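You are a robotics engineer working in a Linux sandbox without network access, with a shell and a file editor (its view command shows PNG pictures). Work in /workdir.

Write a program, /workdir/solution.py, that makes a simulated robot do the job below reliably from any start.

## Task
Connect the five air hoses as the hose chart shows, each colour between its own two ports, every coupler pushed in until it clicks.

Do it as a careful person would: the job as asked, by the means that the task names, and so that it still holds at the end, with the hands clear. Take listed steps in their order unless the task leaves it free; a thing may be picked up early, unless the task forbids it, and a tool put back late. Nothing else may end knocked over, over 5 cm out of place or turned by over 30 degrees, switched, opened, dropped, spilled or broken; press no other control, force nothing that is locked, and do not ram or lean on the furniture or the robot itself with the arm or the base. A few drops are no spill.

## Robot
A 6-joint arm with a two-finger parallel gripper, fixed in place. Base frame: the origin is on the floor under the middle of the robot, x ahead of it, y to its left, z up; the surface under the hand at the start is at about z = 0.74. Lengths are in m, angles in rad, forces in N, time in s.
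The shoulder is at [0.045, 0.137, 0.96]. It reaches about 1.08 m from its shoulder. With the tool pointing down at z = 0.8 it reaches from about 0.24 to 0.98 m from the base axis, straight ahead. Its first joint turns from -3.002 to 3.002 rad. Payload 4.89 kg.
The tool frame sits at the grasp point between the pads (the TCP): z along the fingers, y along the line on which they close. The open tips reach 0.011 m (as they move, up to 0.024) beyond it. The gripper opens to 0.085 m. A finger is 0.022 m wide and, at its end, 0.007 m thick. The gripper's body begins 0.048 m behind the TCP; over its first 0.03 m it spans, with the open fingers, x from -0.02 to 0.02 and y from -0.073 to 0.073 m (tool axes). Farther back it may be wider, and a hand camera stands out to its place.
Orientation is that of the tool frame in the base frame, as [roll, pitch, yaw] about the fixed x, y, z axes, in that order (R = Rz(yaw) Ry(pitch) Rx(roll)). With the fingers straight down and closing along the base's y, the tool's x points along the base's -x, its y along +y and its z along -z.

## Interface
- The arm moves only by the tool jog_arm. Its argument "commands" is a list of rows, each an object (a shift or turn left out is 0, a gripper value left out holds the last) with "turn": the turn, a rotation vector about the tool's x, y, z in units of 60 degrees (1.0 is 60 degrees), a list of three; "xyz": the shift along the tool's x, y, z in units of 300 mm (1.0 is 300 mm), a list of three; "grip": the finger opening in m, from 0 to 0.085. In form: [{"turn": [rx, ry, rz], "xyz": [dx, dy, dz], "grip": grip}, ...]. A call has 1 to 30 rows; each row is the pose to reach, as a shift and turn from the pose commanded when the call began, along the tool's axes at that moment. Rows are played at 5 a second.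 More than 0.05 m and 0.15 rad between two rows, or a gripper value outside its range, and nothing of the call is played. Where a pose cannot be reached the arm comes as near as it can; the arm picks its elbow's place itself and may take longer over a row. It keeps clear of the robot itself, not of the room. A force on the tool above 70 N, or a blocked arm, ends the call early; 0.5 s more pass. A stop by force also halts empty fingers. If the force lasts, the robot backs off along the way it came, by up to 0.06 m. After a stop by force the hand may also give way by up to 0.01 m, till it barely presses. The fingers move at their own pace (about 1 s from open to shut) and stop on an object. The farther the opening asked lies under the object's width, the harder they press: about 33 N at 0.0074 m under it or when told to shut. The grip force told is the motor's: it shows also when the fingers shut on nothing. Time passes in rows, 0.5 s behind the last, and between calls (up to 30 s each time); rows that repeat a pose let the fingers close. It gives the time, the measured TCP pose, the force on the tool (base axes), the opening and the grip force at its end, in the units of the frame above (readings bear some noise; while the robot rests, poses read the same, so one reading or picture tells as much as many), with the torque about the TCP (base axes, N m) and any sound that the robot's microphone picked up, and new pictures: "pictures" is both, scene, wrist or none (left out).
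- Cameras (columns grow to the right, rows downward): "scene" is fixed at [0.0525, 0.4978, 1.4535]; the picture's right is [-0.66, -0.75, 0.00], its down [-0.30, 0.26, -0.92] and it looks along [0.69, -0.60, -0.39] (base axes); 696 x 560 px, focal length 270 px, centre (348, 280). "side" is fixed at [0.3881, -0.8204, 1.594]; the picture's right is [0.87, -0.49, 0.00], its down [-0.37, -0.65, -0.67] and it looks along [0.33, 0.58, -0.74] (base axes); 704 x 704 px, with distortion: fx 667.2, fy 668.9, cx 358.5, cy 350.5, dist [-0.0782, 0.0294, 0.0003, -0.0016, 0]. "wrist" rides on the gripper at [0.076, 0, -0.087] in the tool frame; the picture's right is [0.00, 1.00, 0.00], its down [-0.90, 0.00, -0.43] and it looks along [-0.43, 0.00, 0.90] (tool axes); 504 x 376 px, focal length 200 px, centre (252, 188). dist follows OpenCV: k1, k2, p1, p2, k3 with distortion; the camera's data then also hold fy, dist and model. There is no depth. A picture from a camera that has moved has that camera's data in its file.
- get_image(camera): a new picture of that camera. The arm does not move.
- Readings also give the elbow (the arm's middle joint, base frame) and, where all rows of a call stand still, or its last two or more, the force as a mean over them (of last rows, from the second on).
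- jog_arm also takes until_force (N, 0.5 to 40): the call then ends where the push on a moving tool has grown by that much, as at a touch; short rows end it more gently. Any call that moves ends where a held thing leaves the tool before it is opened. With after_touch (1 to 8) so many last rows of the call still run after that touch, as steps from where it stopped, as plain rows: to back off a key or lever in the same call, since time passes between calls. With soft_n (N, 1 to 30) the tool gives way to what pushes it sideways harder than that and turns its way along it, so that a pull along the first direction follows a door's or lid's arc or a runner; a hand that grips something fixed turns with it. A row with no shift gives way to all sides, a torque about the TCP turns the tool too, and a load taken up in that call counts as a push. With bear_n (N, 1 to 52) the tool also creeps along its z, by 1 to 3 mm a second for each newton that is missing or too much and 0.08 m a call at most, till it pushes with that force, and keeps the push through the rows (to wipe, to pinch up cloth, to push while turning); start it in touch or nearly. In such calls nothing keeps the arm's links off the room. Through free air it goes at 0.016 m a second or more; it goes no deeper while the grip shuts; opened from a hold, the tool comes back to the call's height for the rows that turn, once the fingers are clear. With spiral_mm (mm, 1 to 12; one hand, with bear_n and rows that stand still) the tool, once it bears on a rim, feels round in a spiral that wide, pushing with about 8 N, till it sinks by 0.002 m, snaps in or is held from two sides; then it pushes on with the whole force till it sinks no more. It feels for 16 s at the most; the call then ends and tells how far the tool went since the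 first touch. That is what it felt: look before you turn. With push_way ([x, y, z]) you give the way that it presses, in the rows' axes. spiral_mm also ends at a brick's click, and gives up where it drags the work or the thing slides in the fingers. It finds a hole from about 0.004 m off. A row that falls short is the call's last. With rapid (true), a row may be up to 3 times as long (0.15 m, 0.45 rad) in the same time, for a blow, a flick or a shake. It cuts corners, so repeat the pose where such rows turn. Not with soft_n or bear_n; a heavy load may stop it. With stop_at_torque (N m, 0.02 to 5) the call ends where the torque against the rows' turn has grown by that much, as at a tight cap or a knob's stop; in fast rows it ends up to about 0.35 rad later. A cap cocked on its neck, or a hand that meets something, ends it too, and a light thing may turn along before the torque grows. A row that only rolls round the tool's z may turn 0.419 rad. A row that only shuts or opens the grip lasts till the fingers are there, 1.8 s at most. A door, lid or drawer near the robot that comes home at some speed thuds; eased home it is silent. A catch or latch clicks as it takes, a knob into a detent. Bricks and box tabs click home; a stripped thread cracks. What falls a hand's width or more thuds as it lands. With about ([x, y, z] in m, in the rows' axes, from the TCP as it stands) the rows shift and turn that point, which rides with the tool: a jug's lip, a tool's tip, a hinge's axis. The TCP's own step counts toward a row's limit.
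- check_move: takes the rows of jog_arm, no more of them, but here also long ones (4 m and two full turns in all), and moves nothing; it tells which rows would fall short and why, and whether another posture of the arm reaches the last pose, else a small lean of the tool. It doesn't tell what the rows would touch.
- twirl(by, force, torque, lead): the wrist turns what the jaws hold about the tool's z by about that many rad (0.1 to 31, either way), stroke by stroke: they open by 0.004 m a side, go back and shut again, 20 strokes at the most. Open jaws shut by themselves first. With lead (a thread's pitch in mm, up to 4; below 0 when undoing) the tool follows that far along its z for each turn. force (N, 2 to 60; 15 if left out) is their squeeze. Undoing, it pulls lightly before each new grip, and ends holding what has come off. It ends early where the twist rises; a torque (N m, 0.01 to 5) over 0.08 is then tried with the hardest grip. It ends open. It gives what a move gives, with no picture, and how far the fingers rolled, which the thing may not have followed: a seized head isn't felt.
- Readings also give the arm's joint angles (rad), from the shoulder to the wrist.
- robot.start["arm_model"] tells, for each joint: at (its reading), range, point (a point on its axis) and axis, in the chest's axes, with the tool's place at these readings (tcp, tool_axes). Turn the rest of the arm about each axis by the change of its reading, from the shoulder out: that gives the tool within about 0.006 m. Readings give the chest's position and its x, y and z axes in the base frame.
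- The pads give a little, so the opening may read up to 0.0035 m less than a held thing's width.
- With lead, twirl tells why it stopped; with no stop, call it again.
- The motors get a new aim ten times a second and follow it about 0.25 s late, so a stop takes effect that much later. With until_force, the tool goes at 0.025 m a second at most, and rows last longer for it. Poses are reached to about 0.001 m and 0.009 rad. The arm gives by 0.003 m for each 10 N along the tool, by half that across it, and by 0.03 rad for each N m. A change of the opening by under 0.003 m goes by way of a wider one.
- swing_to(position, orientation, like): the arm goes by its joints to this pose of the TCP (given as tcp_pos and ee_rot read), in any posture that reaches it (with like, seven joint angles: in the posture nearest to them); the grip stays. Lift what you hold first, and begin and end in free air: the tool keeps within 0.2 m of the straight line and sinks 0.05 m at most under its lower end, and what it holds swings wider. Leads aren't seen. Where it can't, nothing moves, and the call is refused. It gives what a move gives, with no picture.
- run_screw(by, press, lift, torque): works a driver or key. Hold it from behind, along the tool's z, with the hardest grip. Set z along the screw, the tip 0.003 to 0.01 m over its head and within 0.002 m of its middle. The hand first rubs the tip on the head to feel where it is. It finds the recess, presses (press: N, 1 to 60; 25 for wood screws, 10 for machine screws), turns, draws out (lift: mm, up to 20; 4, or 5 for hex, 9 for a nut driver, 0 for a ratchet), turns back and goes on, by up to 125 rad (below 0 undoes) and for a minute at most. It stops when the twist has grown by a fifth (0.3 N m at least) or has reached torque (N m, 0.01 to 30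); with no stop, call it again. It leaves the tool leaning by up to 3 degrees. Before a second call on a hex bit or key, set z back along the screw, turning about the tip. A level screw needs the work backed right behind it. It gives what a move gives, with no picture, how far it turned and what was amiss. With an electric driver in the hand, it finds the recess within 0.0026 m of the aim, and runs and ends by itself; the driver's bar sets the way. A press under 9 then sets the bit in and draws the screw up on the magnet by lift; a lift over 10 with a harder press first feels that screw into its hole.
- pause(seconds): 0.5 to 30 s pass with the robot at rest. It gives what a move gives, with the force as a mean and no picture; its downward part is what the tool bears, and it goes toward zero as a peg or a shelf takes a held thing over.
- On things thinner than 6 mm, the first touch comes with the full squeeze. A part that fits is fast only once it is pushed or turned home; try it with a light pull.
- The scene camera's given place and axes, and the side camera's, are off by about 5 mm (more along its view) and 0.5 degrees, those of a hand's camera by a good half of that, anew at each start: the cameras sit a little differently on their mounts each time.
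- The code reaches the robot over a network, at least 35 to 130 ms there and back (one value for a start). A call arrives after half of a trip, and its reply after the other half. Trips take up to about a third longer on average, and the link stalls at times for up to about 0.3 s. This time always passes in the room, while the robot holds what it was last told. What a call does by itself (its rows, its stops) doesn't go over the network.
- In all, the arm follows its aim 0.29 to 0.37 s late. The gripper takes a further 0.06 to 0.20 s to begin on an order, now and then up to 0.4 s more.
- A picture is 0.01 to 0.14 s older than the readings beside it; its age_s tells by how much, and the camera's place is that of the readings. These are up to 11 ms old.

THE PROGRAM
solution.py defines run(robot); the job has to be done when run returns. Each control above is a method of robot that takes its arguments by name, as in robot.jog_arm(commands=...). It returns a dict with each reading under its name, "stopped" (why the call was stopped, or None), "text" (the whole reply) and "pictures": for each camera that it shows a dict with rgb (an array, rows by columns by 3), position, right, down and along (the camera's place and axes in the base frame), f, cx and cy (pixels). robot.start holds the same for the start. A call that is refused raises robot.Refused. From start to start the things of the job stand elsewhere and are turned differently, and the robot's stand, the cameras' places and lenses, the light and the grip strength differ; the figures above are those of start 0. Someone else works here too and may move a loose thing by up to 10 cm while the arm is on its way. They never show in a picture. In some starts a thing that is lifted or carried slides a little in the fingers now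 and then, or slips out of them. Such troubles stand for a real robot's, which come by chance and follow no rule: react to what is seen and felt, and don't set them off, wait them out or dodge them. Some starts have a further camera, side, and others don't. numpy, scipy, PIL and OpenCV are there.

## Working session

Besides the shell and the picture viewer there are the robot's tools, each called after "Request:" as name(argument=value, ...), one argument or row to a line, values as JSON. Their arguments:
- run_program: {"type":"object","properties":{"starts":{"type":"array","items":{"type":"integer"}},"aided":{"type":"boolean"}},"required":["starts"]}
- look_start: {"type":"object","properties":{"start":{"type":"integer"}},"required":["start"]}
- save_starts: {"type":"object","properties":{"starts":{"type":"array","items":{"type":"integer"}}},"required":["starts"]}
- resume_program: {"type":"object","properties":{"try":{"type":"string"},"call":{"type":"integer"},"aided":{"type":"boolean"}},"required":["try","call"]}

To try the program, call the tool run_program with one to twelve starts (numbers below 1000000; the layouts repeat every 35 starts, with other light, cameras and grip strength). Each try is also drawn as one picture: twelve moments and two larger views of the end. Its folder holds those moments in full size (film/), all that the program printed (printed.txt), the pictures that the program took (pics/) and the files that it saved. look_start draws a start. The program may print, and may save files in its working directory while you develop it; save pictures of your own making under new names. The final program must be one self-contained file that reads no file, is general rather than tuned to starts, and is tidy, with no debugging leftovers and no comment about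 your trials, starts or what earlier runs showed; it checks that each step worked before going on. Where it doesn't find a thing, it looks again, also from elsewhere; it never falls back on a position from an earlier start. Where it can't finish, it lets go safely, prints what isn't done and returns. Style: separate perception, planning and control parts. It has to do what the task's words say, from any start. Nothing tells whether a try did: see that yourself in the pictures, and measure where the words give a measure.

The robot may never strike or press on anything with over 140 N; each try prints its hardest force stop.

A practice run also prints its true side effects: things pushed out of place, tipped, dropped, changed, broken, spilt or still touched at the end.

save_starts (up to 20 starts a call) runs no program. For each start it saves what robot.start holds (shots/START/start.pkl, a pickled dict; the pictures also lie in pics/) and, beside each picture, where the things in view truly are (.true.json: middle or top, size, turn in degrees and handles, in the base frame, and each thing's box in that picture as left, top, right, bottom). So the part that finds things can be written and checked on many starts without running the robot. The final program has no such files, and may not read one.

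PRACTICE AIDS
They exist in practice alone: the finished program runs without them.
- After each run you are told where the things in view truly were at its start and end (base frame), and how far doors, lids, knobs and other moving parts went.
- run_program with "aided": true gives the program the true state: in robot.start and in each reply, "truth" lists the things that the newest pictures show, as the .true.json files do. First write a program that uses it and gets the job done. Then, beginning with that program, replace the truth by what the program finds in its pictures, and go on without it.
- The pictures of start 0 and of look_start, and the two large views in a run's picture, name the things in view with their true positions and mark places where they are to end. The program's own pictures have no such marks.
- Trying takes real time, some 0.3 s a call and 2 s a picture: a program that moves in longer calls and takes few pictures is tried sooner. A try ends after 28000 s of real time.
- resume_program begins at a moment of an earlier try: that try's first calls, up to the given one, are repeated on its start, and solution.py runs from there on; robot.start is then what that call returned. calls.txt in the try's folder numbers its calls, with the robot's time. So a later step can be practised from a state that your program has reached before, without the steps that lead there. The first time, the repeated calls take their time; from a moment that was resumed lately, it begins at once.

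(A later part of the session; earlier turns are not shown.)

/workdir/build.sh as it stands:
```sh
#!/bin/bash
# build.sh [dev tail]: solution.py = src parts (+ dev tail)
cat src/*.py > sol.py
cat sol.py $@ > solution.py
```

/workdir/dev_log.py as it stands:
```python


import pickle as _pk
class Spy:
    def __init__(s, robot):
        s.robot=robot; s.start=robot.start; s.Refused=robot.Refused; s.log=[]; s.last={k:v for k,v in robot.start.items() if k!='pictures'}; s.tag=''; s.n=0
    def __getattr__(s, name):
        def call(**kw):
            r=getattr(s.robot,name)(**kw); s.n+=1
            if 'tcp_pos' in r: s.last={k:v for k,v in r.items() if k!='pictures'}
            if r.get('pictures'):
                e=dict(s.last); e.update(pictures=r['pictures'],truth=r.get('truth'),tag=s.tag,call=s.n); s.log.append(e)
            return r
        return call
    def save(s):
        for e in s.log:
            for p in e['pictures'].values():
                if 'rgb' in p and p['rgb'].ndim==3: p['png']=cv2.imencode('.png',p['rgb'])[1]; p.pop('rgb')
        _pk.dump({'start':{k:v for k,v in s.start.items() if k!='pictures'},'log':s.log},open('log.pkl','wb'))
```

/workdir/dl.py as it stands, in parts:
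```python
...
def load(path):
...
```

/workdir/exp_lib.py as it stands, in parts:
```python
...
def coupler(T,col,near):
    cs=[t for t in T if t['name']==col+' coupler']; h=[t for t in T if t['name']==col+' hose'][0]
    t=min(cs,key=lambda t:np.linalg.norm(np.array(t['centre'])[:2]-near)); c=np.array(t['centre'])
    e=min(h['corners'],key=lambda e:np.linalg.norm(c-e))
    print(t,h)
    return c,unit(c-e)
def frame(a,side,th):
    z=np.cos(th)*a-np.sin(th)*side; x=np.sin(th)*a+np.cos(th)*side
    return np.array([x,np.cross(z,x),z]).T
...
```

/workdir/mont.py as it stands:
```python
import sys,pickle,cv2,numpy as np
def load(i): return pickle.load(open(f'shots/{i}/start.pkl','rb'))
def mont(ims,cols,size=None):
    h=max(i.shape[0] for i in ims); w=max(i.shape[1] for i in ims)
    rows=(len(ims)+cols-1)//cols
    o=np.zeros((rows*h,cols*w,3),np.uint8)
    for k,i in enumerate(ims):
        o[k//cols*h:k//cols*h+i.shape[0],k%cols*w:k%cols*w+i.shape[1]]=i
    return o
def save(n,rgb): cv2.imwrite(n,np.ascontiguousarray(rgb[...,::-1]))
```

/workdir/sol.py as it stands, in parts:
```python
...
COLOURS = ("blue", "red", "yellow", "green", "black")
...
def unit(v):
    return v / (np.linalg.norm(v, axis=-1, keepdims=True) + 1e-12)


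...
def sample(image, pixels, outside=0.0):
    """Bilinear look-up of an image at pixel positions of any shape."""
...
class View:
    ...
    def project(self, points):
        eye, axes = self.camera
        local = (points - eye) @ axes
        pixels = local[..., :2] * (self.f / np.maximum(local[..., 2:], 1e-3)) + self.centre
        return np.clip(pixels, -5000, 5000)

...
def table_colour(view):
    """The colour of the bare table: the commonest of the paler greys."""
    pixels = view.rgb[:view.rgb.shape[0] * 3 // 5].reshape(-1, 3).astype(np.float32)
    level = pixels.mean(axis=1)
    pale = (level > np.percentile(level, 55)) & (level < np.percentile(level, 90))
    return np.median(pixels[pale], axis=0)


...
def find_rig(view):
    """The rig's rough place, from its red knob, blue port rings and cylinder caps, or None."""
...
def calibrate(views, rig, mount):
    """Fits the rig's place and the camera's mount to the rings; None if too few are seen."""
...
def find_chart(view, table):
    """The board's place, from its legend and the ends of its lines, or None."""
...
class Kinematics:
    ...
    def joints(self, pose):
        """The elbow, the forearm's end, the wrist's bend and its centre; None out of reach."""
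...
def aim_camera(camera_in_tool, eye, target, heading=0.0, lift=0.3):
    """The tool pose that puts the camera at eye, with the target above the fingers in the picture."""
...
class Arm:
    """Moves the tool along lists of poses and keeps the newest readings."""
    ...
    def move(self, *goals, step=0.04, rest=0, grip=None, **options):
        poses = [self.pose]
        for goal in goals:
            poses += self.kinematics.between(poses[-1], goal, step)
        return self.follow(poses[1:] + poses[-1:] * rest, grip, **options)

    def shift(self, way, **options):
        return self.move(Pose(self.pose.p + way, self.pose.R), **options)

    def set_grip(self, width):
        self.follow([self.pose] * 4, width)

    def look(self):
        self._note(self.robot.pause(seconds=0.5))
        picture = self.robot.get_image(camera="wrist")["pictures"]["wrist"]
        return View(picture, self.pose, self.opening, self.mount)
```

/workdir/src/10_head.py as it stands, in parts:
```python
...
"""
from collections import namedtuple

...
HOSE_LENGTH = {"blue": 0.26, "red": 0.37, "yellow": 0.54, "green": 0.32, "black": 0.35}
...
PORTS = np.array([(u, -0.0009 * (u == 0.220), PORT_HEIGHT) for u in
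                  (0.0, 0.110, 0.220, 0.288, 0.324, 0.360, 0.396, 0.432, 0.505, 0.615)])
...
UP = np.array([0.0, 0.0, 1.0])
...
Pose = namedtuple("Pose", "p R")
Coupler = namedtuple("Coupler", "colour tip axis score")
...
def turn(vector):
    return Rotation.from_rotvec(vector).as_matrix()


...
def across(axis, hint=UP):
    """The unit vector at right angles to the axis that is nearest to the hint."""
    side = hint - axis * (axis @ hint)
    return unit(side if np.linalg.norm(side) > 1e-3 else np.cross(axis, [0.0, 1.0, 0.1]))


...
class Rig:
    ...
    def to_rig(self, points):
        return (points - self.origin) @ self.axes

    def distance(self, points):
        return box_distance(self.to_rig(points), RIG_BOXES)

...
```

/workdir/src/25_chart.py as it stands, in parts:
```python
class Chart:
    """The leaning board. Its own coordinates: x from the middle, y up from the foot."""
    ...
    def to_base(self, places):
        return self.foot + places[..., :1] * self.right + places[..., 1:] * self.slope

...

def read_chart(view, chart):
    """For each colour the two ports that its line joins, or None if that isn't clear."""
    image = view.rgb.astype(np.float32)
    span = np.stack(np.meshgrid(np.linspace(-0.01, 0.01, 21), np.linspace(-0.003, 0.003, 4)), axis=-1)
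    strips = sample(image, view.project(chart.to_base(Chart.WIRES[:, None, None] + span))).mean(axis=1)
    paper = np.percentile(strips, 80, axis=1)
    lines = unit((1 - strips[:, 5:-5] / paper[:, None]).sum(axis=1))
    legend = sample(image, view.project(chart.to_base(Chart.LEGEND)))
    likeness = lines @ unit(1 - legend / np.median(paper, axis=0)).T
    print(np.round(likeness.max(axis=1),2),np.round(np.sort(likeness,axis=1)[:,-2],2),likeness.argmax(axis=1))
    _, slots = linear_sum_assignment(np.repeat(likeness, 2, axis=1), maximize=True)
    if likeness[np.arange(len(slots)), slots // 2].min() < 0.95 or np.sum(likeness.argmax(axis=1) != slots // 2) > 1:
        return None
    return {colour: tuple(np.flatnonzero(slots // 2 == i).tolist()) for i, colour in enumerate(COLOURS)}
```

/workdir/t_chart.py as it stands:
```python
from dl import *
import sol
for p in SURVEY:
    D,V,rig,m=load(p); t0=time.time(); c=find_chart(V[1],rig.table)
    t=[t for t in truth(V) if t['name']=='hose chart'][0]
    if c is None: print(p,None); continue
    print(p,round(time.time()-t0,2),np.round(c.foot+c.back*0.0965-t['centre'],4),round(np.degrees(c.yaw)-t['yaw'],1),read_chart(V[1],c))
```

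```bash
cd /workdir; python - <<'EOF'
s=open('/workdir/src/25_chart.py').read()
i=s.index("def read_chart")
s=s[:i]+'''def read_chart(view, chart):
    """For each colour the two ports that its line joins, or None if that isn't clear."""
    def hue(ink):
        return ink / (np.abs(ink).mean(axis=1, keepdims=True) + 1e-6) - 1

    image = view.rgb.astype(np.float32) + 1
    span = np.stack(np.meshgrid(np.linspace(-0.01, 0.01, 21), np.linspace(-0.003, 0.003, 4)), axis=-1)
    strips = sample(image, view.project(chart.to_base(Chart.WIRES[:, None, None] + span)), 1.0).mean(axis=1)
    paper = strips[:, [0, 1, 2, -3, -2, -1]].mean(axis=1)
    lines = hue((1 - strips[:, 5:-5] / paper[:, None]).sum(axis=1))
    legend = hue(1 - sample(image, view.project(chart.to_base(Chart.LEGEND))) / np.median(paper, axis=0))
    likeness = unit(lines) @ unit(legend).T
    black = np.argsort(np.linalg.norm(lines, axis=1))[:2]
    likeness[:, COLOURS.index("black")] = -1
    likeness[black, COLOURS.index("black")] = 2
    print(np.round(likeness.max(axis=1),2),np.round(np.sort(likeness,axis=1)[:,-2],2),np.round(np.linalg.norm(lines, axis=1),2))
    wiring = {colour: tuple(np.flatnonzero(likeness.argmax(axis=1) == i).tolist())
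              for i, colour in enumerate(COLOURS)}
    clear = likeness.max(axis=1).min() > 0.8 and all(len(ports) == 2 for ports in wiring.values())
    return wiring if clear else None


'''
open('/workdir/src/25_chart.py','w').write(s)
EOF
./build.sh; python t_chart.py | cut -c1-200
```

```text
[1. 1. 1. 1. 1. 1. 1. 2. 1. 2.] [0.74 0.73 0.16 0.19 0.75 0.12 0.75 0.97 0.13 0.52] [1.6  0.78 1.   1.01 0.75 0.41 1.71 0.01 0.37 0.01]
runs/006_start4 0.92 [-0.0015  0.0002 -0.1314] -0.3 {'blue': (2, 3), 'red': (1, 4), 'yellow': (0, 6), 'green': (5, 8), 'black': (7, 9)}
[1.   1.   1.   1.   1.   0.99 1.   2.   0.98 2.  ] [0.78 0.73 0.15 0.14 0.72 0.11 0.77 0.9  0.19 0.93] [1.59 0.79 0.88 0.95 0.78 0.39 1.69 0.01 0.38 0.  ]
runs/006_start10 1.04 [ 0.0004 -0.0004 -0.1305] 0.0 {'blue': (2, 3), 'red': (1, 4), 'yellow': (0, 6), 'green': (5, 8), 'black': (7, 9)}
[1. 1. 1. 1. 1. 1. 1. 2. 1. 2.] [0.75 0.73 0.15 0.11 0.73 0.11 0.76 0.98 0.18 0.98] [1.51 0.71 0.86 0.84 0.76 0.38 1.6  0.   0.41 0.01]
runs/006_start12 0.36 [ 0.0016  0.0003 -0.1312] 0.3 {'blue': (2, 3), 'red': (1, 4), 'yellow': (0, 6), 'green': (5, 8), 'black': (7, 9)}
[1.   1.   1.   1.   1.   1.   1.   2.   0.99 2.  ] [0.78 0.72 0.1  0.15 0.73 0.12 0.76 0.91 0.1  1.  ] [1.29 0.66 0.74 0.83 0.7  0.34 1.56 0.02 0.35 0.03]
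runs/006_start14 0.36 [-0.0023 -0.0006 -0.1308] -0.4 {'blue': (2, 3), 'red': (1, 4), 'yellow': (0, 6), 'green': (5, 8), 'black': (7, 9)}
[1.   1.   1.   1.   1.   1.   1.   2.   0.99 2.  ] [0.77 0.71 0.13 0.14 0.72 0.13 0.78 1.   0.14 1.  ] [1.44 0.68 0.81 0.8  0.65 0.29 1.33 0.   0.28 0.01]
runs/006_start24 0.39 [-1.200e-03 -1.000e-04 -1.313e-01] -0.3 {'blue': (2, 3), 'red': (1, 4), 'yellow': (0, 6), 'green': (5, 8), 'black': (7, 9)}
[1.   1.   1.   1.   1.   0.99 1.   2.   0.99 2.  ] [0.78 0.71 0.16 0.14 0.71 0.11 0.76 0.5  0.13 0.95] [1.58 0.68 0.83 0.81 0.66 0.34 1.4  0.01 0.29 0.01]
runs/006_start27 0.49 [-0.001  -0.0003 -0.1312] 0.1 {'blue': (2, 3), 'red': (1, 4), 'yellow': (0, 6), 'green': (5, 8), 'black': (7, 9)}
[1. 1. 1. 1. 1. 1. 1. 2. 1. 2.] [0.76 0.72 0.16 0.16 0.7  0.16 0.76 0.97 0.18 0.92] [1.56 0.71 0.87 0.92 0.75 0.35 1.56 0.01 0.37 0.02]
runs/006_start29 0.63 [ 0.0004  0.0002 -0.1314] 0.2 {'blue': (2, 3), 'red': (1, 4), 'yellow': (0, 6), 'green': (5, 8), 'black': (7, 9)}
[1.   1.   1.   0.99 1.   1.   1.   2.   0.99 2.  ] [0.75 0.71 0.13 0.11 0.73 0.14 0.75 0.95 0.11 0.53] [1.59 0.81 0.98 1.05 0.83 0.43 1.63 0.   0.4  0.02]
runs/006_start30 0.57 [-0.0021 -0.0004 -0.1308] -0.3 {'blue': (2, 3), 'red': (1, 4), 'yellow': (0, 6), 'green': (5, 8), 'black': (7, 9)}
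[1. 1. 1. 1. 1. 1. 1. 2. 1. 2.] [0.74 0.73 0.2  0.2  0.73 0.18 0.72 1.   0.16 0.95] [1.73 0.88 1.   1.05 0.86 0.45 1.72 0.01 0.44 0.  ]
runs/006_start32 0.58 [ 0.     -0.     -0.1311] -0.6 {'blue': (2, 3), 'red': (1, 4), 'yellow': (0, 6), 'green': (5, 8), 'black': (7, 9)}
[1. 1. 1. 1. 1. 1. 1. 2. 1. 2.] [0.72 0.74 0.27 0.26 0.71 0.24 0.7  0.88 0.16 0.88] [1.73 0.83 0.98 1.   0.77 0.46 1.72 0.01 0.44 0.02]
runs/006_start34 0.85 [ 9.000e-04 -1.000e-04 -1.311e-01] 0.1 {'blue': (2, 3), 'red': (1, 4), 'yellow': (0, 6), 'green': (5, 8), 'black': (7, 9)}
```

```bash
cd /workdir; sed -i '/print(np.round(likeness/d' src/25_chart.py
cat > t.py <<'EOF'
from dl import *
def hand_boxes(opening):
    h=opening/2; tip=0.024-0.013*(opening/0.085)**2
    finger=[(0.011,h,h+0.008,tip-0.014,tip),(0.011,h,h+0.013,tip-0.026,tip-0.014),(0.014,h,h+0.022,tip-0.038,tip-0.026),(0.0195,h+0.003,h+0.034,tip-0.053,tip-0.038),(0.0195,0.008,min(0.073,h+0.046),-0.05,tip-0.053)]
    b=[((-x,x),sorted((s*a,s*c)),(lo,hi)) for x,a,c,lo,hi in finger for s in (-1,1)]
    w=0.062+0.13*opening
    b+=[((-0.02,0.02),(-w,w),(-0.09,-0.048)),((-0.0375,0.0375),(-0.042,0.042),(-0.2,-0.075)),((0.035,0.105),(-0.022,0.022),(-0.13,-0.075)),((-0.07,-0.03),(-0.022,0.022),(-0.145,-0.095))]
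    return np.array(b)
L=pickle.load(open('runs/005_start0/log.pkl','rb'))
print([e['tag'] for e in L]); print({k:v for k,v in L[0]['pictures']['side'].items() if k!='rgb'})
ims=[]
def draw(e,c):
    p=e['pictures'][c]; R=Rotation.from_euler('xyz',e['ee_rot']).as_matrix(); P=np.array(e['tcp_pos'])
    A=np.array([p['right'],p['down'],p['along']]); K=np.array([[p['f'],0,p['cx']],[0,p.get('fy',p['f']),p['cy']],[0,0,1]])
    pr=lambda X: cv2.projectPoints(((X@R.T+P)-p['position'])@A.T,np.zeros(3),np.zeros(3),K,np.array(p.get('dist',[0]*5),float))[0][:,0]
    s=4; im=cv2.resize(np.clip(255*(p['rgb']/255.)**0.6,0,255).astype(np.uint8),None,fx=s,fy=s,interpolation=cv2.INTER_CUBIC); raw=im.copy()
    for b in hand_boxes(e['opening']):
        C=np.array([(x,y,z) for x in b[0] for y in b[1] for z in b[2]]); q=pr(C)*s
        cv2.polylines(im,[cv2.convexHull(q.astype(np.int32))],True,(255,0,255),1)
    c0=(pr(np.array([[0,0,-0.08]]))[0]*s).astype(int); 
    im=cv2.copyMakeBorder(im,330,330,330,330,0)
    return im[c0[1]:c0[1]+660,c0[0]:c0[0]+660]
for k in (1,2,3,4,6): ims.append(draw(L[k],'side'))
import mont as M
ims.append(draw(M.load(0),'side'))
save('v/a.png',mont(ims,3))
EOF
python t.py
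```

```text
['pre', 'grip', 'lift', 'above', 'in', 'off', 'away']
{'position': array([ 0.3881, -0.8204,  1.594 ]), 'right': array([ 0.8712, -0.4909,  0.    ]), 'down': array([-0.3654, -0.6483, -0.668 ]), 'along': array([ 0.3279,  0.5819, -0.7442]), 'f': 667.2, 'cx': 358.5, 'cy': 350.5, 'fy': 668.9, 'dist': array([-0.0782,  0.0294,  0.0003, -0.0016,  0.    ]), 'model': 'radial', 'age_s': 0.075}
```

View /workdir/v/a.png

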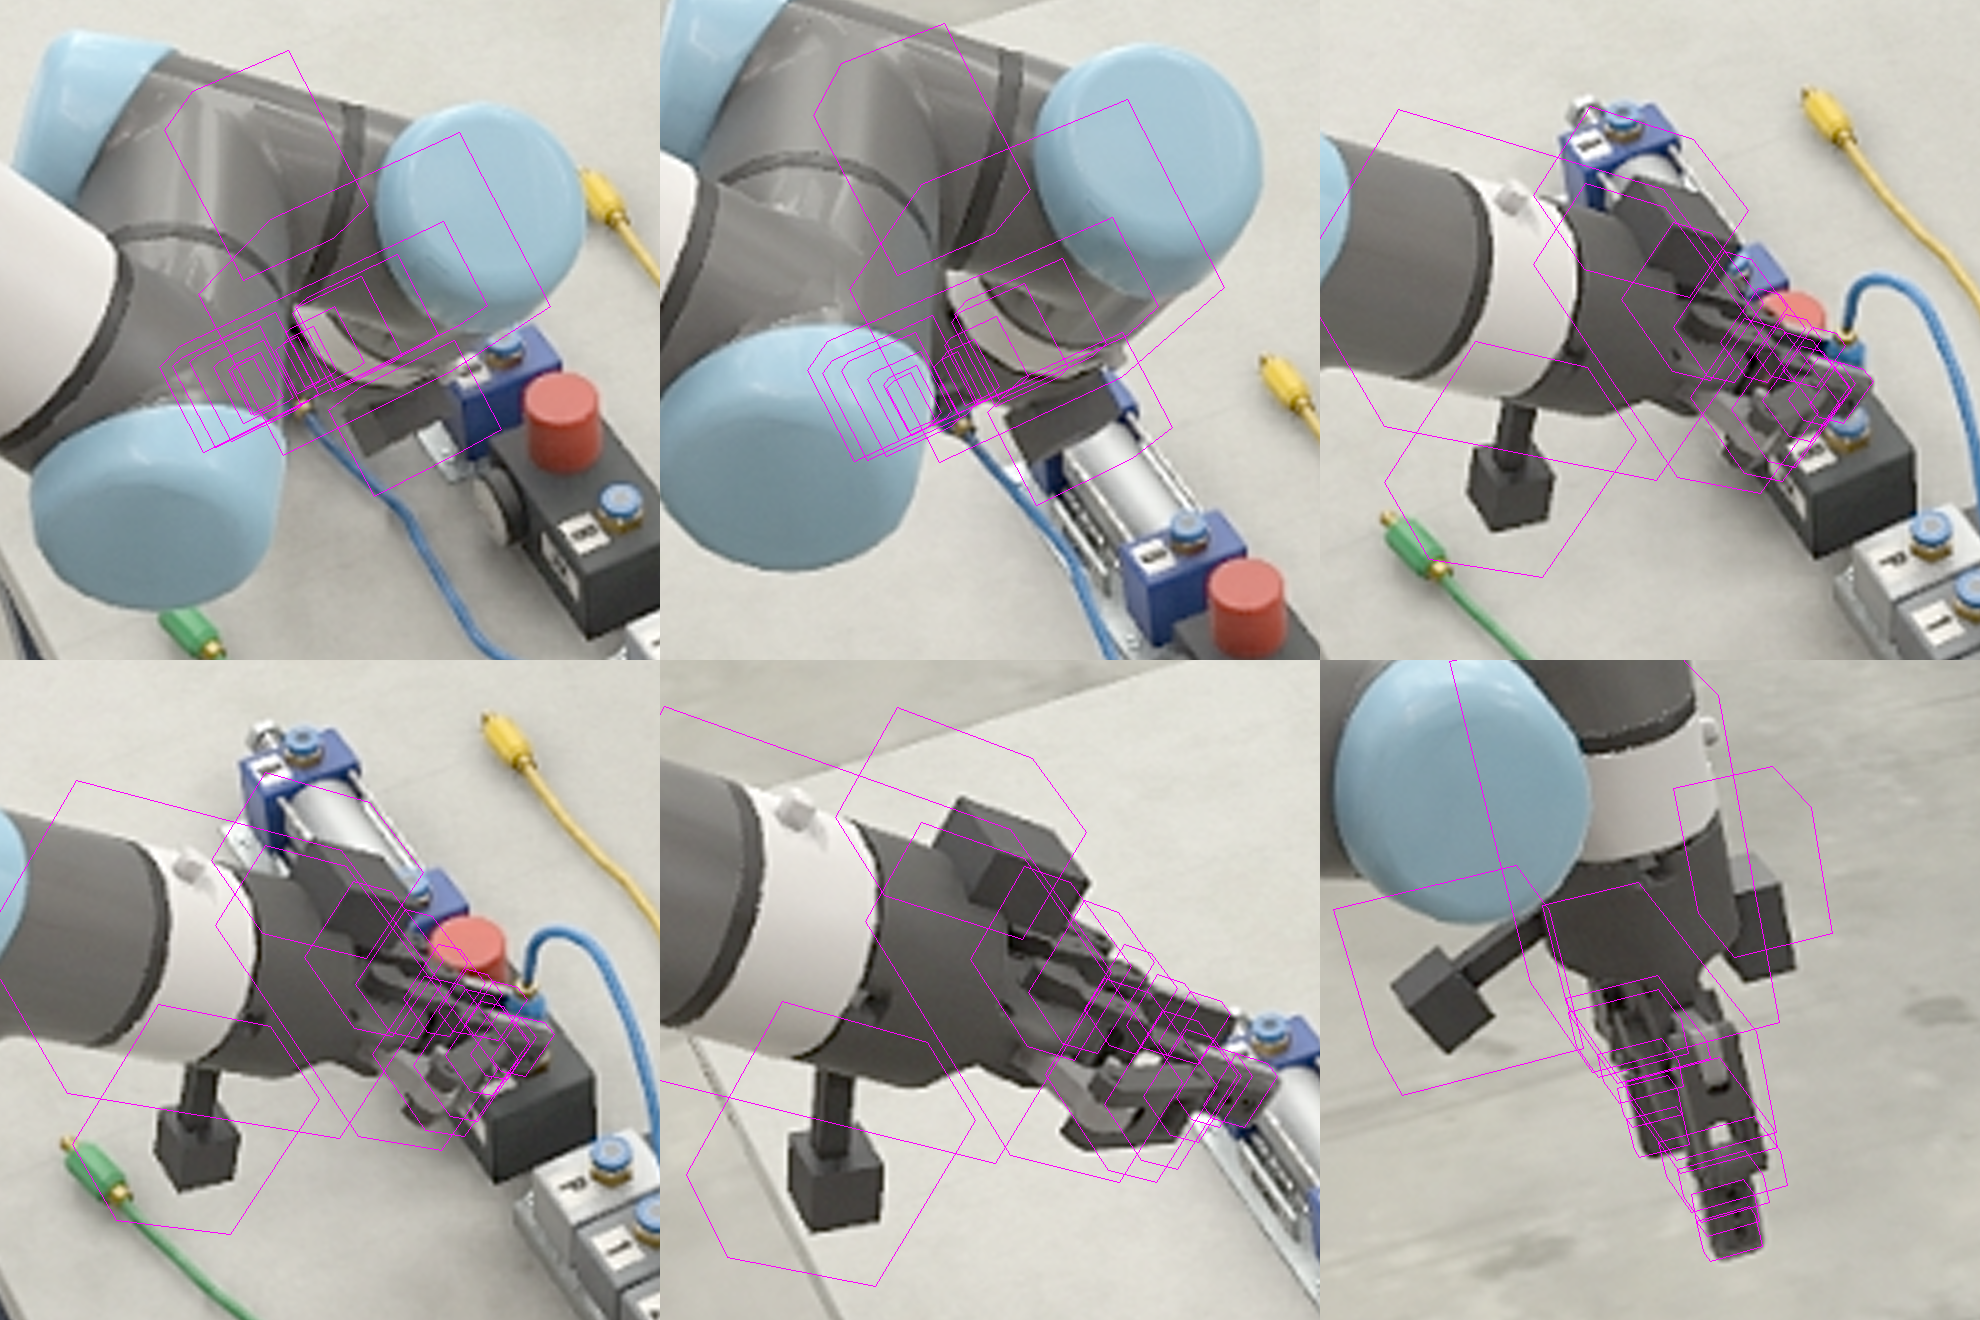

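```bash
cd /workdir; cat > src/55_plan.py <<'EOF'
def finger_reach(opening):
    return 0.024 - 0.013 * (opening / 0.085) ** 2


@lru_cache(None)
def hand_boxes(opening):
    """The gripper and its camera as boxes in the tool frame."""
    half, tip, body = opening / 2, finger_reach(opening), 0.062 + 0.13 * opening
    finger = [(0.011, half, half + 0.008, tip - 0.014, tip),
              (0.011, half, half + 0.013, tip - 0.026, tip - 0.014),
              (0.014, half, half + 0.022, tip - 0.038, tip - 0.026),
              (0.0195, half + 0.003, half + 0.034, tip - 0.053, tip - 0.038),
              (0.0195, 0.008, min(0.073, half + 0.046), -0.05, tip - 0.053)]
    boxes = [((-x, x), sorted((sign * inner, sign * outer)), (low, high))
             for x, inner, outer, low, high in finger for sign in (-1, 1)]
    return np.array(boxes + [((-0.02, 0.02), (-body, body), (-0.09, -0.048)),
                             ((-0.0375, 0.0375), (-0.04, 0.04), (-0.2, -0.075)),
                             ((0.035, 0.097), (-0.014, 0.014), (-0.125, -0.078)),
                             ((-0.058, -0.03), (-0.018, 0.018), (-0.13, -0.075))])


@lru_cache(None)
def hand_points(opening):
    """Points along the edges of the hand's boxes."""
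    points = []
    for box in hand_boxes(opening):
        ticks = [np.linspace(low, high, 2 + int((high - low) / 0.018)) for low, high in box]
        grid = np.stack(np.meshgrid(*ticks), axis=-1).reshape(-1, 3)
        points.append(grid[np.sum((grid == box[:, 0]) | (grid == box[:, 1]), axis=1) >= 2])
    return np.concatenate(points)


def grip_pose(tip, axis, side, slant, depth=0.0063, back=0.026):
    """The tool pose that comes in from the side at a slant to the axis.

    The pads' foremost corner passes the axis by depth, so far back from the tip.
    """
    z, x = np.cos(slant) * axis - np.sin(slant) * side, np.sin(slant) * axis + np.cos(slant) * side
    corner = tip - back * axis - depth * side
    return Pose(corner - finger_reach(0.015) * z + 0.011 * x, np.array([x, np.cross(z, x), z]).T)


def plug_pose(held, tip, side):
    """The tool pose that stands the held coupler upright at tip, with the hand to that side."""
    hand_side = across(held.axis, np.array([0.0, 0.0, -1.0]))
    in_tool = np.array([held.axis, hand_side, np.cross(held.axis, hand_side)])
    R = np.array([-UP, side, np.cross(-UP, side)]).T @ in_tool
    return Pose(tip - R @ held.tip, R)


def in_tool(pose, coupler):
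    return coupler._replace(tip=pose.R.T @ (coupler.tip - pose.p), axis=pose.R.T @ coupler.axis)


def in_base(pose, held):
    return held._replace(tip=pose.p + pose.R @ held.tip, axis=pose.R @ held.axis)


EOF
sed -i 's/^from collections import namedtuple/from collections import namedtuple\nfrom functools import lru_cache/' src/10_head.py
cat > dev_e1.py <<'EOF'

def true_couplers(robot,col):
    T={}
    for c in ('scene','wrist'):
        for t in robot.robot.get_image(camera=c).get('truth',[]): T[t['name'],tuple(t['centre'])]=t
        L=[t for t in T.values() if t['name']==col+' coupler']; H=[t for t in T.values() if t['name']==col+' hose']
        if len(L)>=2 and H: break
    out=[]
    for t in L:
        c=np.array(t['centre']); e=min(H[0]['corners'],key=lambda e:np.linalg.norm(c-e)); a=unit(c-e)
        out.append(Coupler(col,c+a*0.0195,a,1))
    return out
def run(robot):
    robot=Spy(robot); F=open('log.txt','w')
    def log(*a): print(robot.n,*[np.round(x,4) if isinstance(x,(np.ndarray,float)) else x for x in a],file=F,flush=True)
    try: job(robot,log)
    finally: robot.save()
def job(robot,log):
    arm=Arm(robot); K=arm.kinematics
    def see(eye,target,heading=0.0,tag=''):
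        for k in range(40):
            pose=aim_camera(arm.camera_in_tool,eye,target,heading)
            if K.joints(pose) is not None: break
            eye=eye-0.01*unit(eye-K.shoulder)*[1,1,0]
        arm.move(pose); robot.tag=tag
        return arm.look()
    def side(tag):
        robot.tag=tag; robot.get_image(camera='side' if 'side' in robot.start['pictures'] else 'scene')
    def exact(pose,**kw):
        arm.move(pose,**kw)
        if np.linalg.norm(arm.pose.p-pose.p)>0.0004: arm.move(pose)
    v=see(np.array([0.6,-0.2,1.22]),np.array([0.66,-0.2,0.74]),tag='over')
    arm.mount.white=table_colour(v); rig=find_rig(v)
    B=lambda *p: rig.to_base(p)
    chart=find_chart(see(B(0.25,-0.1,0.40),B(0.25,0.32,0.13),tag='chart'),rig.table)
    V=[see(B(0.11,-0.04,0.22),B(0.11,0,0.056),0,'cal'),
       see(B(0.25,0.0,0.22),B(0.33,0,0.056),-1.5,'cal'),
       see(B(0.36,-0.13,0.16),B(0.36,0,0.056),0,'cal'),
       see(B(0.53,-0.03,0.22),B(0.53,0,0.056),0,'cal'),
       see(B(0.44,0.0,0.22),B(0.36,0,0.056),1.3,'cal')]
    rig=calibrate(V,rig,arm.mount)
    W={'red':(1,4),'yellow':(0,6),'black':(7,9),'green':(5,8),'blue':(2,3)}
    def plan(c):
        best=None; up=across(c.axis)
        for th in np.radians([50,45,55,40,60,35]):
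            for roll in np.radians(np.arange(-80,81,10)):
                s=turn(c.axis*roll)@up
                for d in (0.009,0.0075,0.0062,0.005):
                    g=grip_pose(c.tip,c.axis,s,th,d)
                    if K.joints(g) is None or K.joints(Pose(g.p+UP*0.08,g.R)) is None: continue
                    P=g.p+np.r_[hand_points(0.028),hand_points(0.015)]@g.R.T
                    if P[:,2].min()<rig.table+0.0008: continue
                    cl=min(rig.distance(P).min(),chart.distance(P).min())
                    if cl<0.002: continue
                    cost=abs(th-0.87)+abs(roll)*0.5-d*100-min(cl,0.01)*50
                    if best is None or cost<best[0]: best=(cost,g,np.degrees([th,roll]),d,cl)
                    break
        return best
    for col,ports in W.items():
        ports=list(ports)
        for n in range(2):
            C=[c for c in true_couplers(robot,col) if np.linalg.norm(rig.ports-UP*0.011-c.tip,axis=1).min()>0.005]
            log(col,n,[(np.round(rig.to_rig(c.tip),3),np.round(c.axis@rig.axes,2)) for c in C])
            opts=[(plan(c),c) for c in C]; opts=[o for o in opts if o[0]]
            if not opts: log('no grasp'); break
            if n==0 and len(C)==2:
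                def cost(o):
                    other=[c for c in C if c is not o[1]][0]
                    p=ports[0] if rig.to_rig(o[1].tip)[0]<rig.to_rig(other.tip)[0] else ports[1]
                    return o[0][0]*0.05+abs(np.linalg.norm(other.tip-rig.ports[p])-0.9*HOSE_LENGTH[col]),p
                o=min(opts,key=cost); port=cost(o)[1]
            else: o=opts[0]; port=ports[0]
            ports.remove(port); (_,g,*info),c=o; log('grasp',info,'port',port)
            arm.move(Pose(np.r_[arm.pose.p[:2],1.06],arm.pose.R),Pose(np.r_[g.p[:2],1.04],g.R),grip=0.028)
            way=across(g.R[:,1])
            arm.move(Pose(g.p+way*0.05,g.R)); robot.tag='pre'; arm.look()
            exact(Pose(g.p+way*0.015,g.R)); arm.move(g,step=0.008); log('down',arm.pose.p-g.p,arm.force,arm.stopped)
            arm.set_grip(0.0); log('grip',arm.opening,arm.force); held=in_tool(arm.pose,c); robot.tag='grip'; arm.look()
            arm.move(Pose(g.p+way*0.04,g.R),step=0.02); robot.tag='lift'; arm.look(); log('lift',arm.opening,arm.force,arm.stopped)
            P=lambda off: plug_pose(held,rig.ports[port]+off,-rig.back)
            far=rig.to_rig(c.tip)[1]>0
            if far:
                arm.move(Pose(np.r_[g.p[:2],0.88],g.R),P(UP*0.06+rig.back*0.0+rig.along*(0.03 if port in(4,6,7) else 0)),step=0.025)
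            else:
                arm.move(Pose(np.r_[g.p[:2],0.85],g.R),P(UP*0.03-rig.back*0.06),step=0.025)
            log('carry',arm.opening,arm.force,arm.stopped)
            arm.move(P(UP*0.02),step=0.02); exact(P(UP*0.005),step=0.01); robot.tag='above'; arm.look(); side('above')
            log('held',held.tip,held.axis,[in_tool(arm.pose,x)[1:3] for x in true_couplers(robot,col) if np.linalg.norm(x.tip-arm.pose.p)<0.05])
            k=arm.clicks; arm.move(P(-UP*0.018),step=0.003,until_force=28); log('in',arm.clicks-k,arm.stopped,arm.force,in_base(arm.pose,held).tip-rig.ports[port],robot.last.get('heard'))
            arm.move(P(-UP*0.009),step=0.003); log('pull',arm.force,arm.stopped,in_base(arm.pose,held).tip-rig.ports[port]); robot.tag='in'; arm.look()
            arm.set_grip(0.026); arm.shift(-arm.pose.R[:,2]*0.05,step=0.015); robot.tag='off'; arm.look()
            arm.shift(-rig.back*0.08+UP*0.04); arm.move(Pose(np.r_[arm.pose.p[:2],1.06],arm.pose.R),grip=0.085)
            u=PORTS[port,0]
            if n==0:
                for du,v,w,t in ((-0.15,-0.22,0.42,-0.03),(0.15,-0.22,0.42,-0.03),(0.15,0.08,0.45,0.05),(-0.15,0.08,0.45,0.05)): see(B(u+du,v,w),B(u+du*0.8,t,0.03),0,'area')
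            else: see(B(0.3,-0.3,0.42),B(0.3,0,0.05),0,'area')
            side('after')
EOF
./build.sh dev_log.py dev_e1.py; python -c "import solution"; python - <<'EOF'
from mont import *
print([i for i in range(35) if 'side' in load(i)['pictures']])
EOF
```

```text
[0, 1, 2, 3, 4, 5, 6, 7, 8, 9, 10, 11, 12, 13, 14, 15, 16, 17, 18, 19, 20, 21, 22, 23, 24, 25, 26, 27, 28, 29, 30, 31, 32, 33, 34]
```

Request:
run_program(
  starts=[0],
  aided=true,
)

```text
start 0: the program ran to its end; ended at 316 s after 266 calls; force stops 0; side effects: none; picture: runs/007_start0/film.png
truly, at the start (base frame, m): blue hose middle [0.662, -0.122, 0.744]; blue coupler middle [0.646, 0.031, 0.747], turned -174.0 degrees; blue coupler middle [0.677, -0.275, 0.747], turned -174.0 degrees; red hose middle [0.88, -0.179, 0.743]; red coupler middle [0.919, 0.026, 0.747], turned 165.0 degrees; red coupler middle [0.845, -0.385, 0.747], turned 169.0 degrees; yellow hose middle [0.828, -0.218, 0.743]; yellow coupler middle [0.833, 0.075, 0.747], turned 177.0 degrees; yellow coupler middle [0.82, -0.512, 0.747], turned 177.0 degrees; green hose middle [0.592, -0.261, 0.744]; green coupler middle [0.553, -0.082, 0.747], turned -168.0 degrees; green coupler middle [0.628, -0.441, 0.747], turned -168.0 degrees; black hose middle [0.886, -0.42, 0.743]; black coupler middle [0.899, -0.222, 0.747], turned 174.0 degrees; black coupler middle [0.872, -0.618, 0.747], turned 175.0 degrees
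truly, at the end (base frame, m): blue hose middle [0.662, -0.122, 0.744]; blue coupler middle [0.646, 0.031, 0.747], turned -174.0 degrees; blue coupler middle [0.677, -0.275, 0.747], turned -174.0 degrees; red hose middle [0.737, -0.143, 0.904]; red coupler middle [0.727, -0.04, 0.806], turned 44.0 degrees; red coupler middle [0.727, -0.254, 0.805], turned 180.0 degrees; yellow hose middle [0.745, -0.127, 0.916]; yellow coupler middle [0.727, 0.07, 0.805], turned -1.0 degrees; yellow coupler middle [0.727, -0.326, 0.805], turned -180.0 degrees; green hose middle [0.731, -0.364, 0.899]; green coupler middle [0.727, -0.29, 0.805], turned 0.0 degrees; green coupler middle [0.727, -0.435, 0.805], turned 106.0 degrees; black hose middle [0.886, -0.42, 0.743]; black coupler middle [0.899, -0.222, 0.747], turned 174.0 degrees; black coupler middle [0.872, -0.618, 0.747], turned 175.0 degrees
```

```bash
cd /workdir; cat runs/007_start0/log.txt; cat > sh.py <<'EOF'
# sh.py run cam tagregex [cols] [first last]
import re
from dl import *
D=pickle.load(open(sys.argv[1]+'/log.pkl','rb')); ims=[]
for k,e in enumerate(D['log']):
    if sys.argv[2] in e['pictures'] and re.search(sys.argv[3],e['tag']):
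        if len(sys.argv)>5 and not int(sys.argv[5])<=e['call']<=int(sys.argv[6]): continue
        im=cv2.imdecode(e['pictures'][sys.argv[2]]['png'],1)
        if sys.argv[2]=='side': im=np.ascontiguousarray(im[130:630,130:630])
        cv2.putText(im,f"{e['call']} {e['tag']}",(5,20),0,.6,(255,0,255),2); ims.append(im)
save('v/a.png',mont(ims[:20],int(sys.argv[4]) if len(sys.argv)>4 else 4))
EOF
python sh.py runs/007_start0 side .
```

```text
21 red 0 [(array([0.025, 0.195, 0.007]), array([-0.99,  0.17,  0.  ])), (array([0.475, 0.115, 0.007]), array([ 0.99, -0.12,  0.  ]))]
21 grasp [array([50.,  0.]), 0.0062, np.float64(0.019049119616334598)] port 4
28 down [-0.     -0.0002  0.0033] [-1.3  0.6  7.1] None
29 grip 0.0149 [-3.96  0.89  8.82]
34 lift 0.0149 [ 0.02  0.22 -0.14] None
35 carry 0.0149 [-0.8 -0.2 -0.4] None
41 held [ 0.0101 -0.0006  0.038 ] [ 7.655e-01 -2.000e-04  6.435e-01] [(array([ 9.51259413e-03, -5.19721246e-06,  3.80757210e-02]), array([ 7.64973381e-01, -3.81705572e-04,  6.44061783e-01]))]
42 in 1 None [-3.7 -1.2 12. ] [ 0.0006 -0.0011 -0.0117] snap
43 pull [ 1.9 -1.8  6.2] None [ 0.0004 -0.0011 -0.0118]
64 red 1 [(array([0.053, 0.202, 0.002]), array([-0.78,  0.48, -0.39]))]
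64 grasp [array([50.,  0.]), 0.009, np.float64(0.04999184840915519)] port 1
71 down [-0.0001  0.0003  0.0006] [-0.4  0.5 -0.6] None
72 grip 0.015 [0.06 0.13 0.14]
77 lift 0.015 [ 0.17 -0.01 -0.42] None
78 carry 0.015 [-0.4  0.1 -0.5] None
84 held [0.0148 0.0003 0.0335] [0.7692 0.0024 0.6391] [(array([ 0.01531642, -0.0010291 ,  0.03346258]), array([ 0.76769387, -0.03613349,  0.63979723]))]
85 in 1 None [-0.3  0.7 18.6] [ 0.0008 -0.0005 -0.0097] snap
86 pull [ 3.  -0.2 17.2] None [ 0.0008 -0.0005 -0.0097]
98 yellow 0 [(array([-0.023,  0.106,  0.007]), array([-1.,  0.,  0.])), (array([0.602, 0.091, 0.007]), array([ 1.  , -0.09,  0.  ]))]
98 grasp [array([50.,  0.]), 0.0062, np.float64(0.017691681257261303)] port 6
105 down [-0.0002  0.0003  0.0001] [-0.6  0.1 -0.2] None
106 grip 0.0147 [0.05 0.03 0.18]
111 lift 0.0147 [-0.09  0.03 -0.17] None
112 carry 0.0147 [ 0.8 -0.4 -0.5] None
118 held [ 0.0133 -0.0004  0.0357] [ 0.7706 -0.0051  0.6373] [(array([ 0.01324341, -0.00146928,  0.03577624]), array([ 0.76730354, -0.04573488,  0.63965115]))]
119 in 1 None [-1.5 -1.2 12.6] [ 0.0006 -0.0009 -0.0115] snap
120 pull [ 0.8 -3.3  9.2] None [ 0.0005 -0.0009 -0.0115]
141 yellow 1 [(array([-0.013,  0.106,  0.007]), array([-1.  ,  0.04,  0.  ]))]
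141 grasp [array([50.,  0.]), 0.0062, np.float64(0.02189974761578638)] port 0
148 down [-0.0005  0.0005  0.0001] [ 0.9  0.1 -0.5] None
149 grip 0.0147 [ 0.15 -0.1  -0.06]
154 lift 0.0147 [-0.27  0.24 -0.09] None
155 carry 0.0147 [ 0.1 -0.4  0.3] None
161 held [0.0123 0.0008 0.0353] [0.7636 0.002  0.6457] [(array([ 0.01250492, -0.00077179,  0.0354428 ]), array([ 0.76132265, -0.03657991,  0.64734051]))]
162 in 1 None [ 0.8  2.2 10.9] [ 0.0006  0.0002 -0.0113] snap
163 pull [1.4 2.3 8.9] None [ 0.0005  0.0002 -0.0113]
175 black 0 [(array([0.273, 0.173, 0.007]), array([-1.  ,  0.04,  0.  ])), (array([0.708, 0.144, 0.007]), array([ 1.  , -0.04,  0.  ]))]
175 no grasp
175 green 0 [(array([ 0.133, -0.178,  0.007]), array([-0.98, -0.21,  0.  ])), (array([ 0.531, -0.096,  0.007]), array([0.99, 0.17, 0.  ]))]
175 grasp [array([50.,  0.]), 0.0062, np.float64(0.05652288361009388)] port 5
182 down [-0.0001  0.0008 -0.0004] [-0.1 -0.1 -0.7] None
183 grip 0.0146 [0.27 0.08 0.22]
188 lift 0.0146 [-0.16 -0.16 -0.3 ] None
189 carry 0.0146 [ 0.6 -0.3 -0.3] None
195 held [ 0.0126 -0.0001  0.0348] [ 0.7693 -0.0033  0.6389] [(array([ 0.01308795, -0.00049884,  0.03468929]), array([ 0.76690212, -0.00102211,  0.64176327]))]
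196 in 1 None [ 0.   0.4 14.6] [ 0.0006 -0.001  -0.011 ] snap
197 pull [ 2.6 -1.4 10.3] None [ 0.0005 -0.0009 -0.0112]
218 green 1 [(array([ 0.598, -0.102,  0.002]), array([ 0.59, -0.55, -0.59]))]
218 grasp [array([50.,  0.]), 0.009, np.float64(0.013315005666123366)] port 8
225 down [ 0.0005 -0.0005  0.0012] [0.1 0.8 0. ] None
226 grip 0.016 [-0.04 -0.16 -0.03]
231 lift 0.016 [ 0.05 -0.14 -0.2 ] None
232 carry 0.016 [-0.1  0.3 -0.4] None
238 held [0.0143 0.0008 0.0346] [0.7614 0.0013 0.6483] [(array([0.01503072, 0.0012157 , 0.03338407]), array([0.78371129, 0.03744164, 0.61999576]))]
239 in 1 None [-0.1  0.1 11.2] [ 0.0002  0.0001 -0.0117] snap
240 pull [ 1.5 -0.1  6. ] None [ 0.0001  0.0001 -0.0118]
252 blue 0 [(array([ 0.02 , -0.083,  0.007]), array([-0.99, -0.12,  0.  ])), (array([ 0.365, -0.048,  0.007]), array([0.99, 0.13, 0.  ]))]
252 no grasp
```

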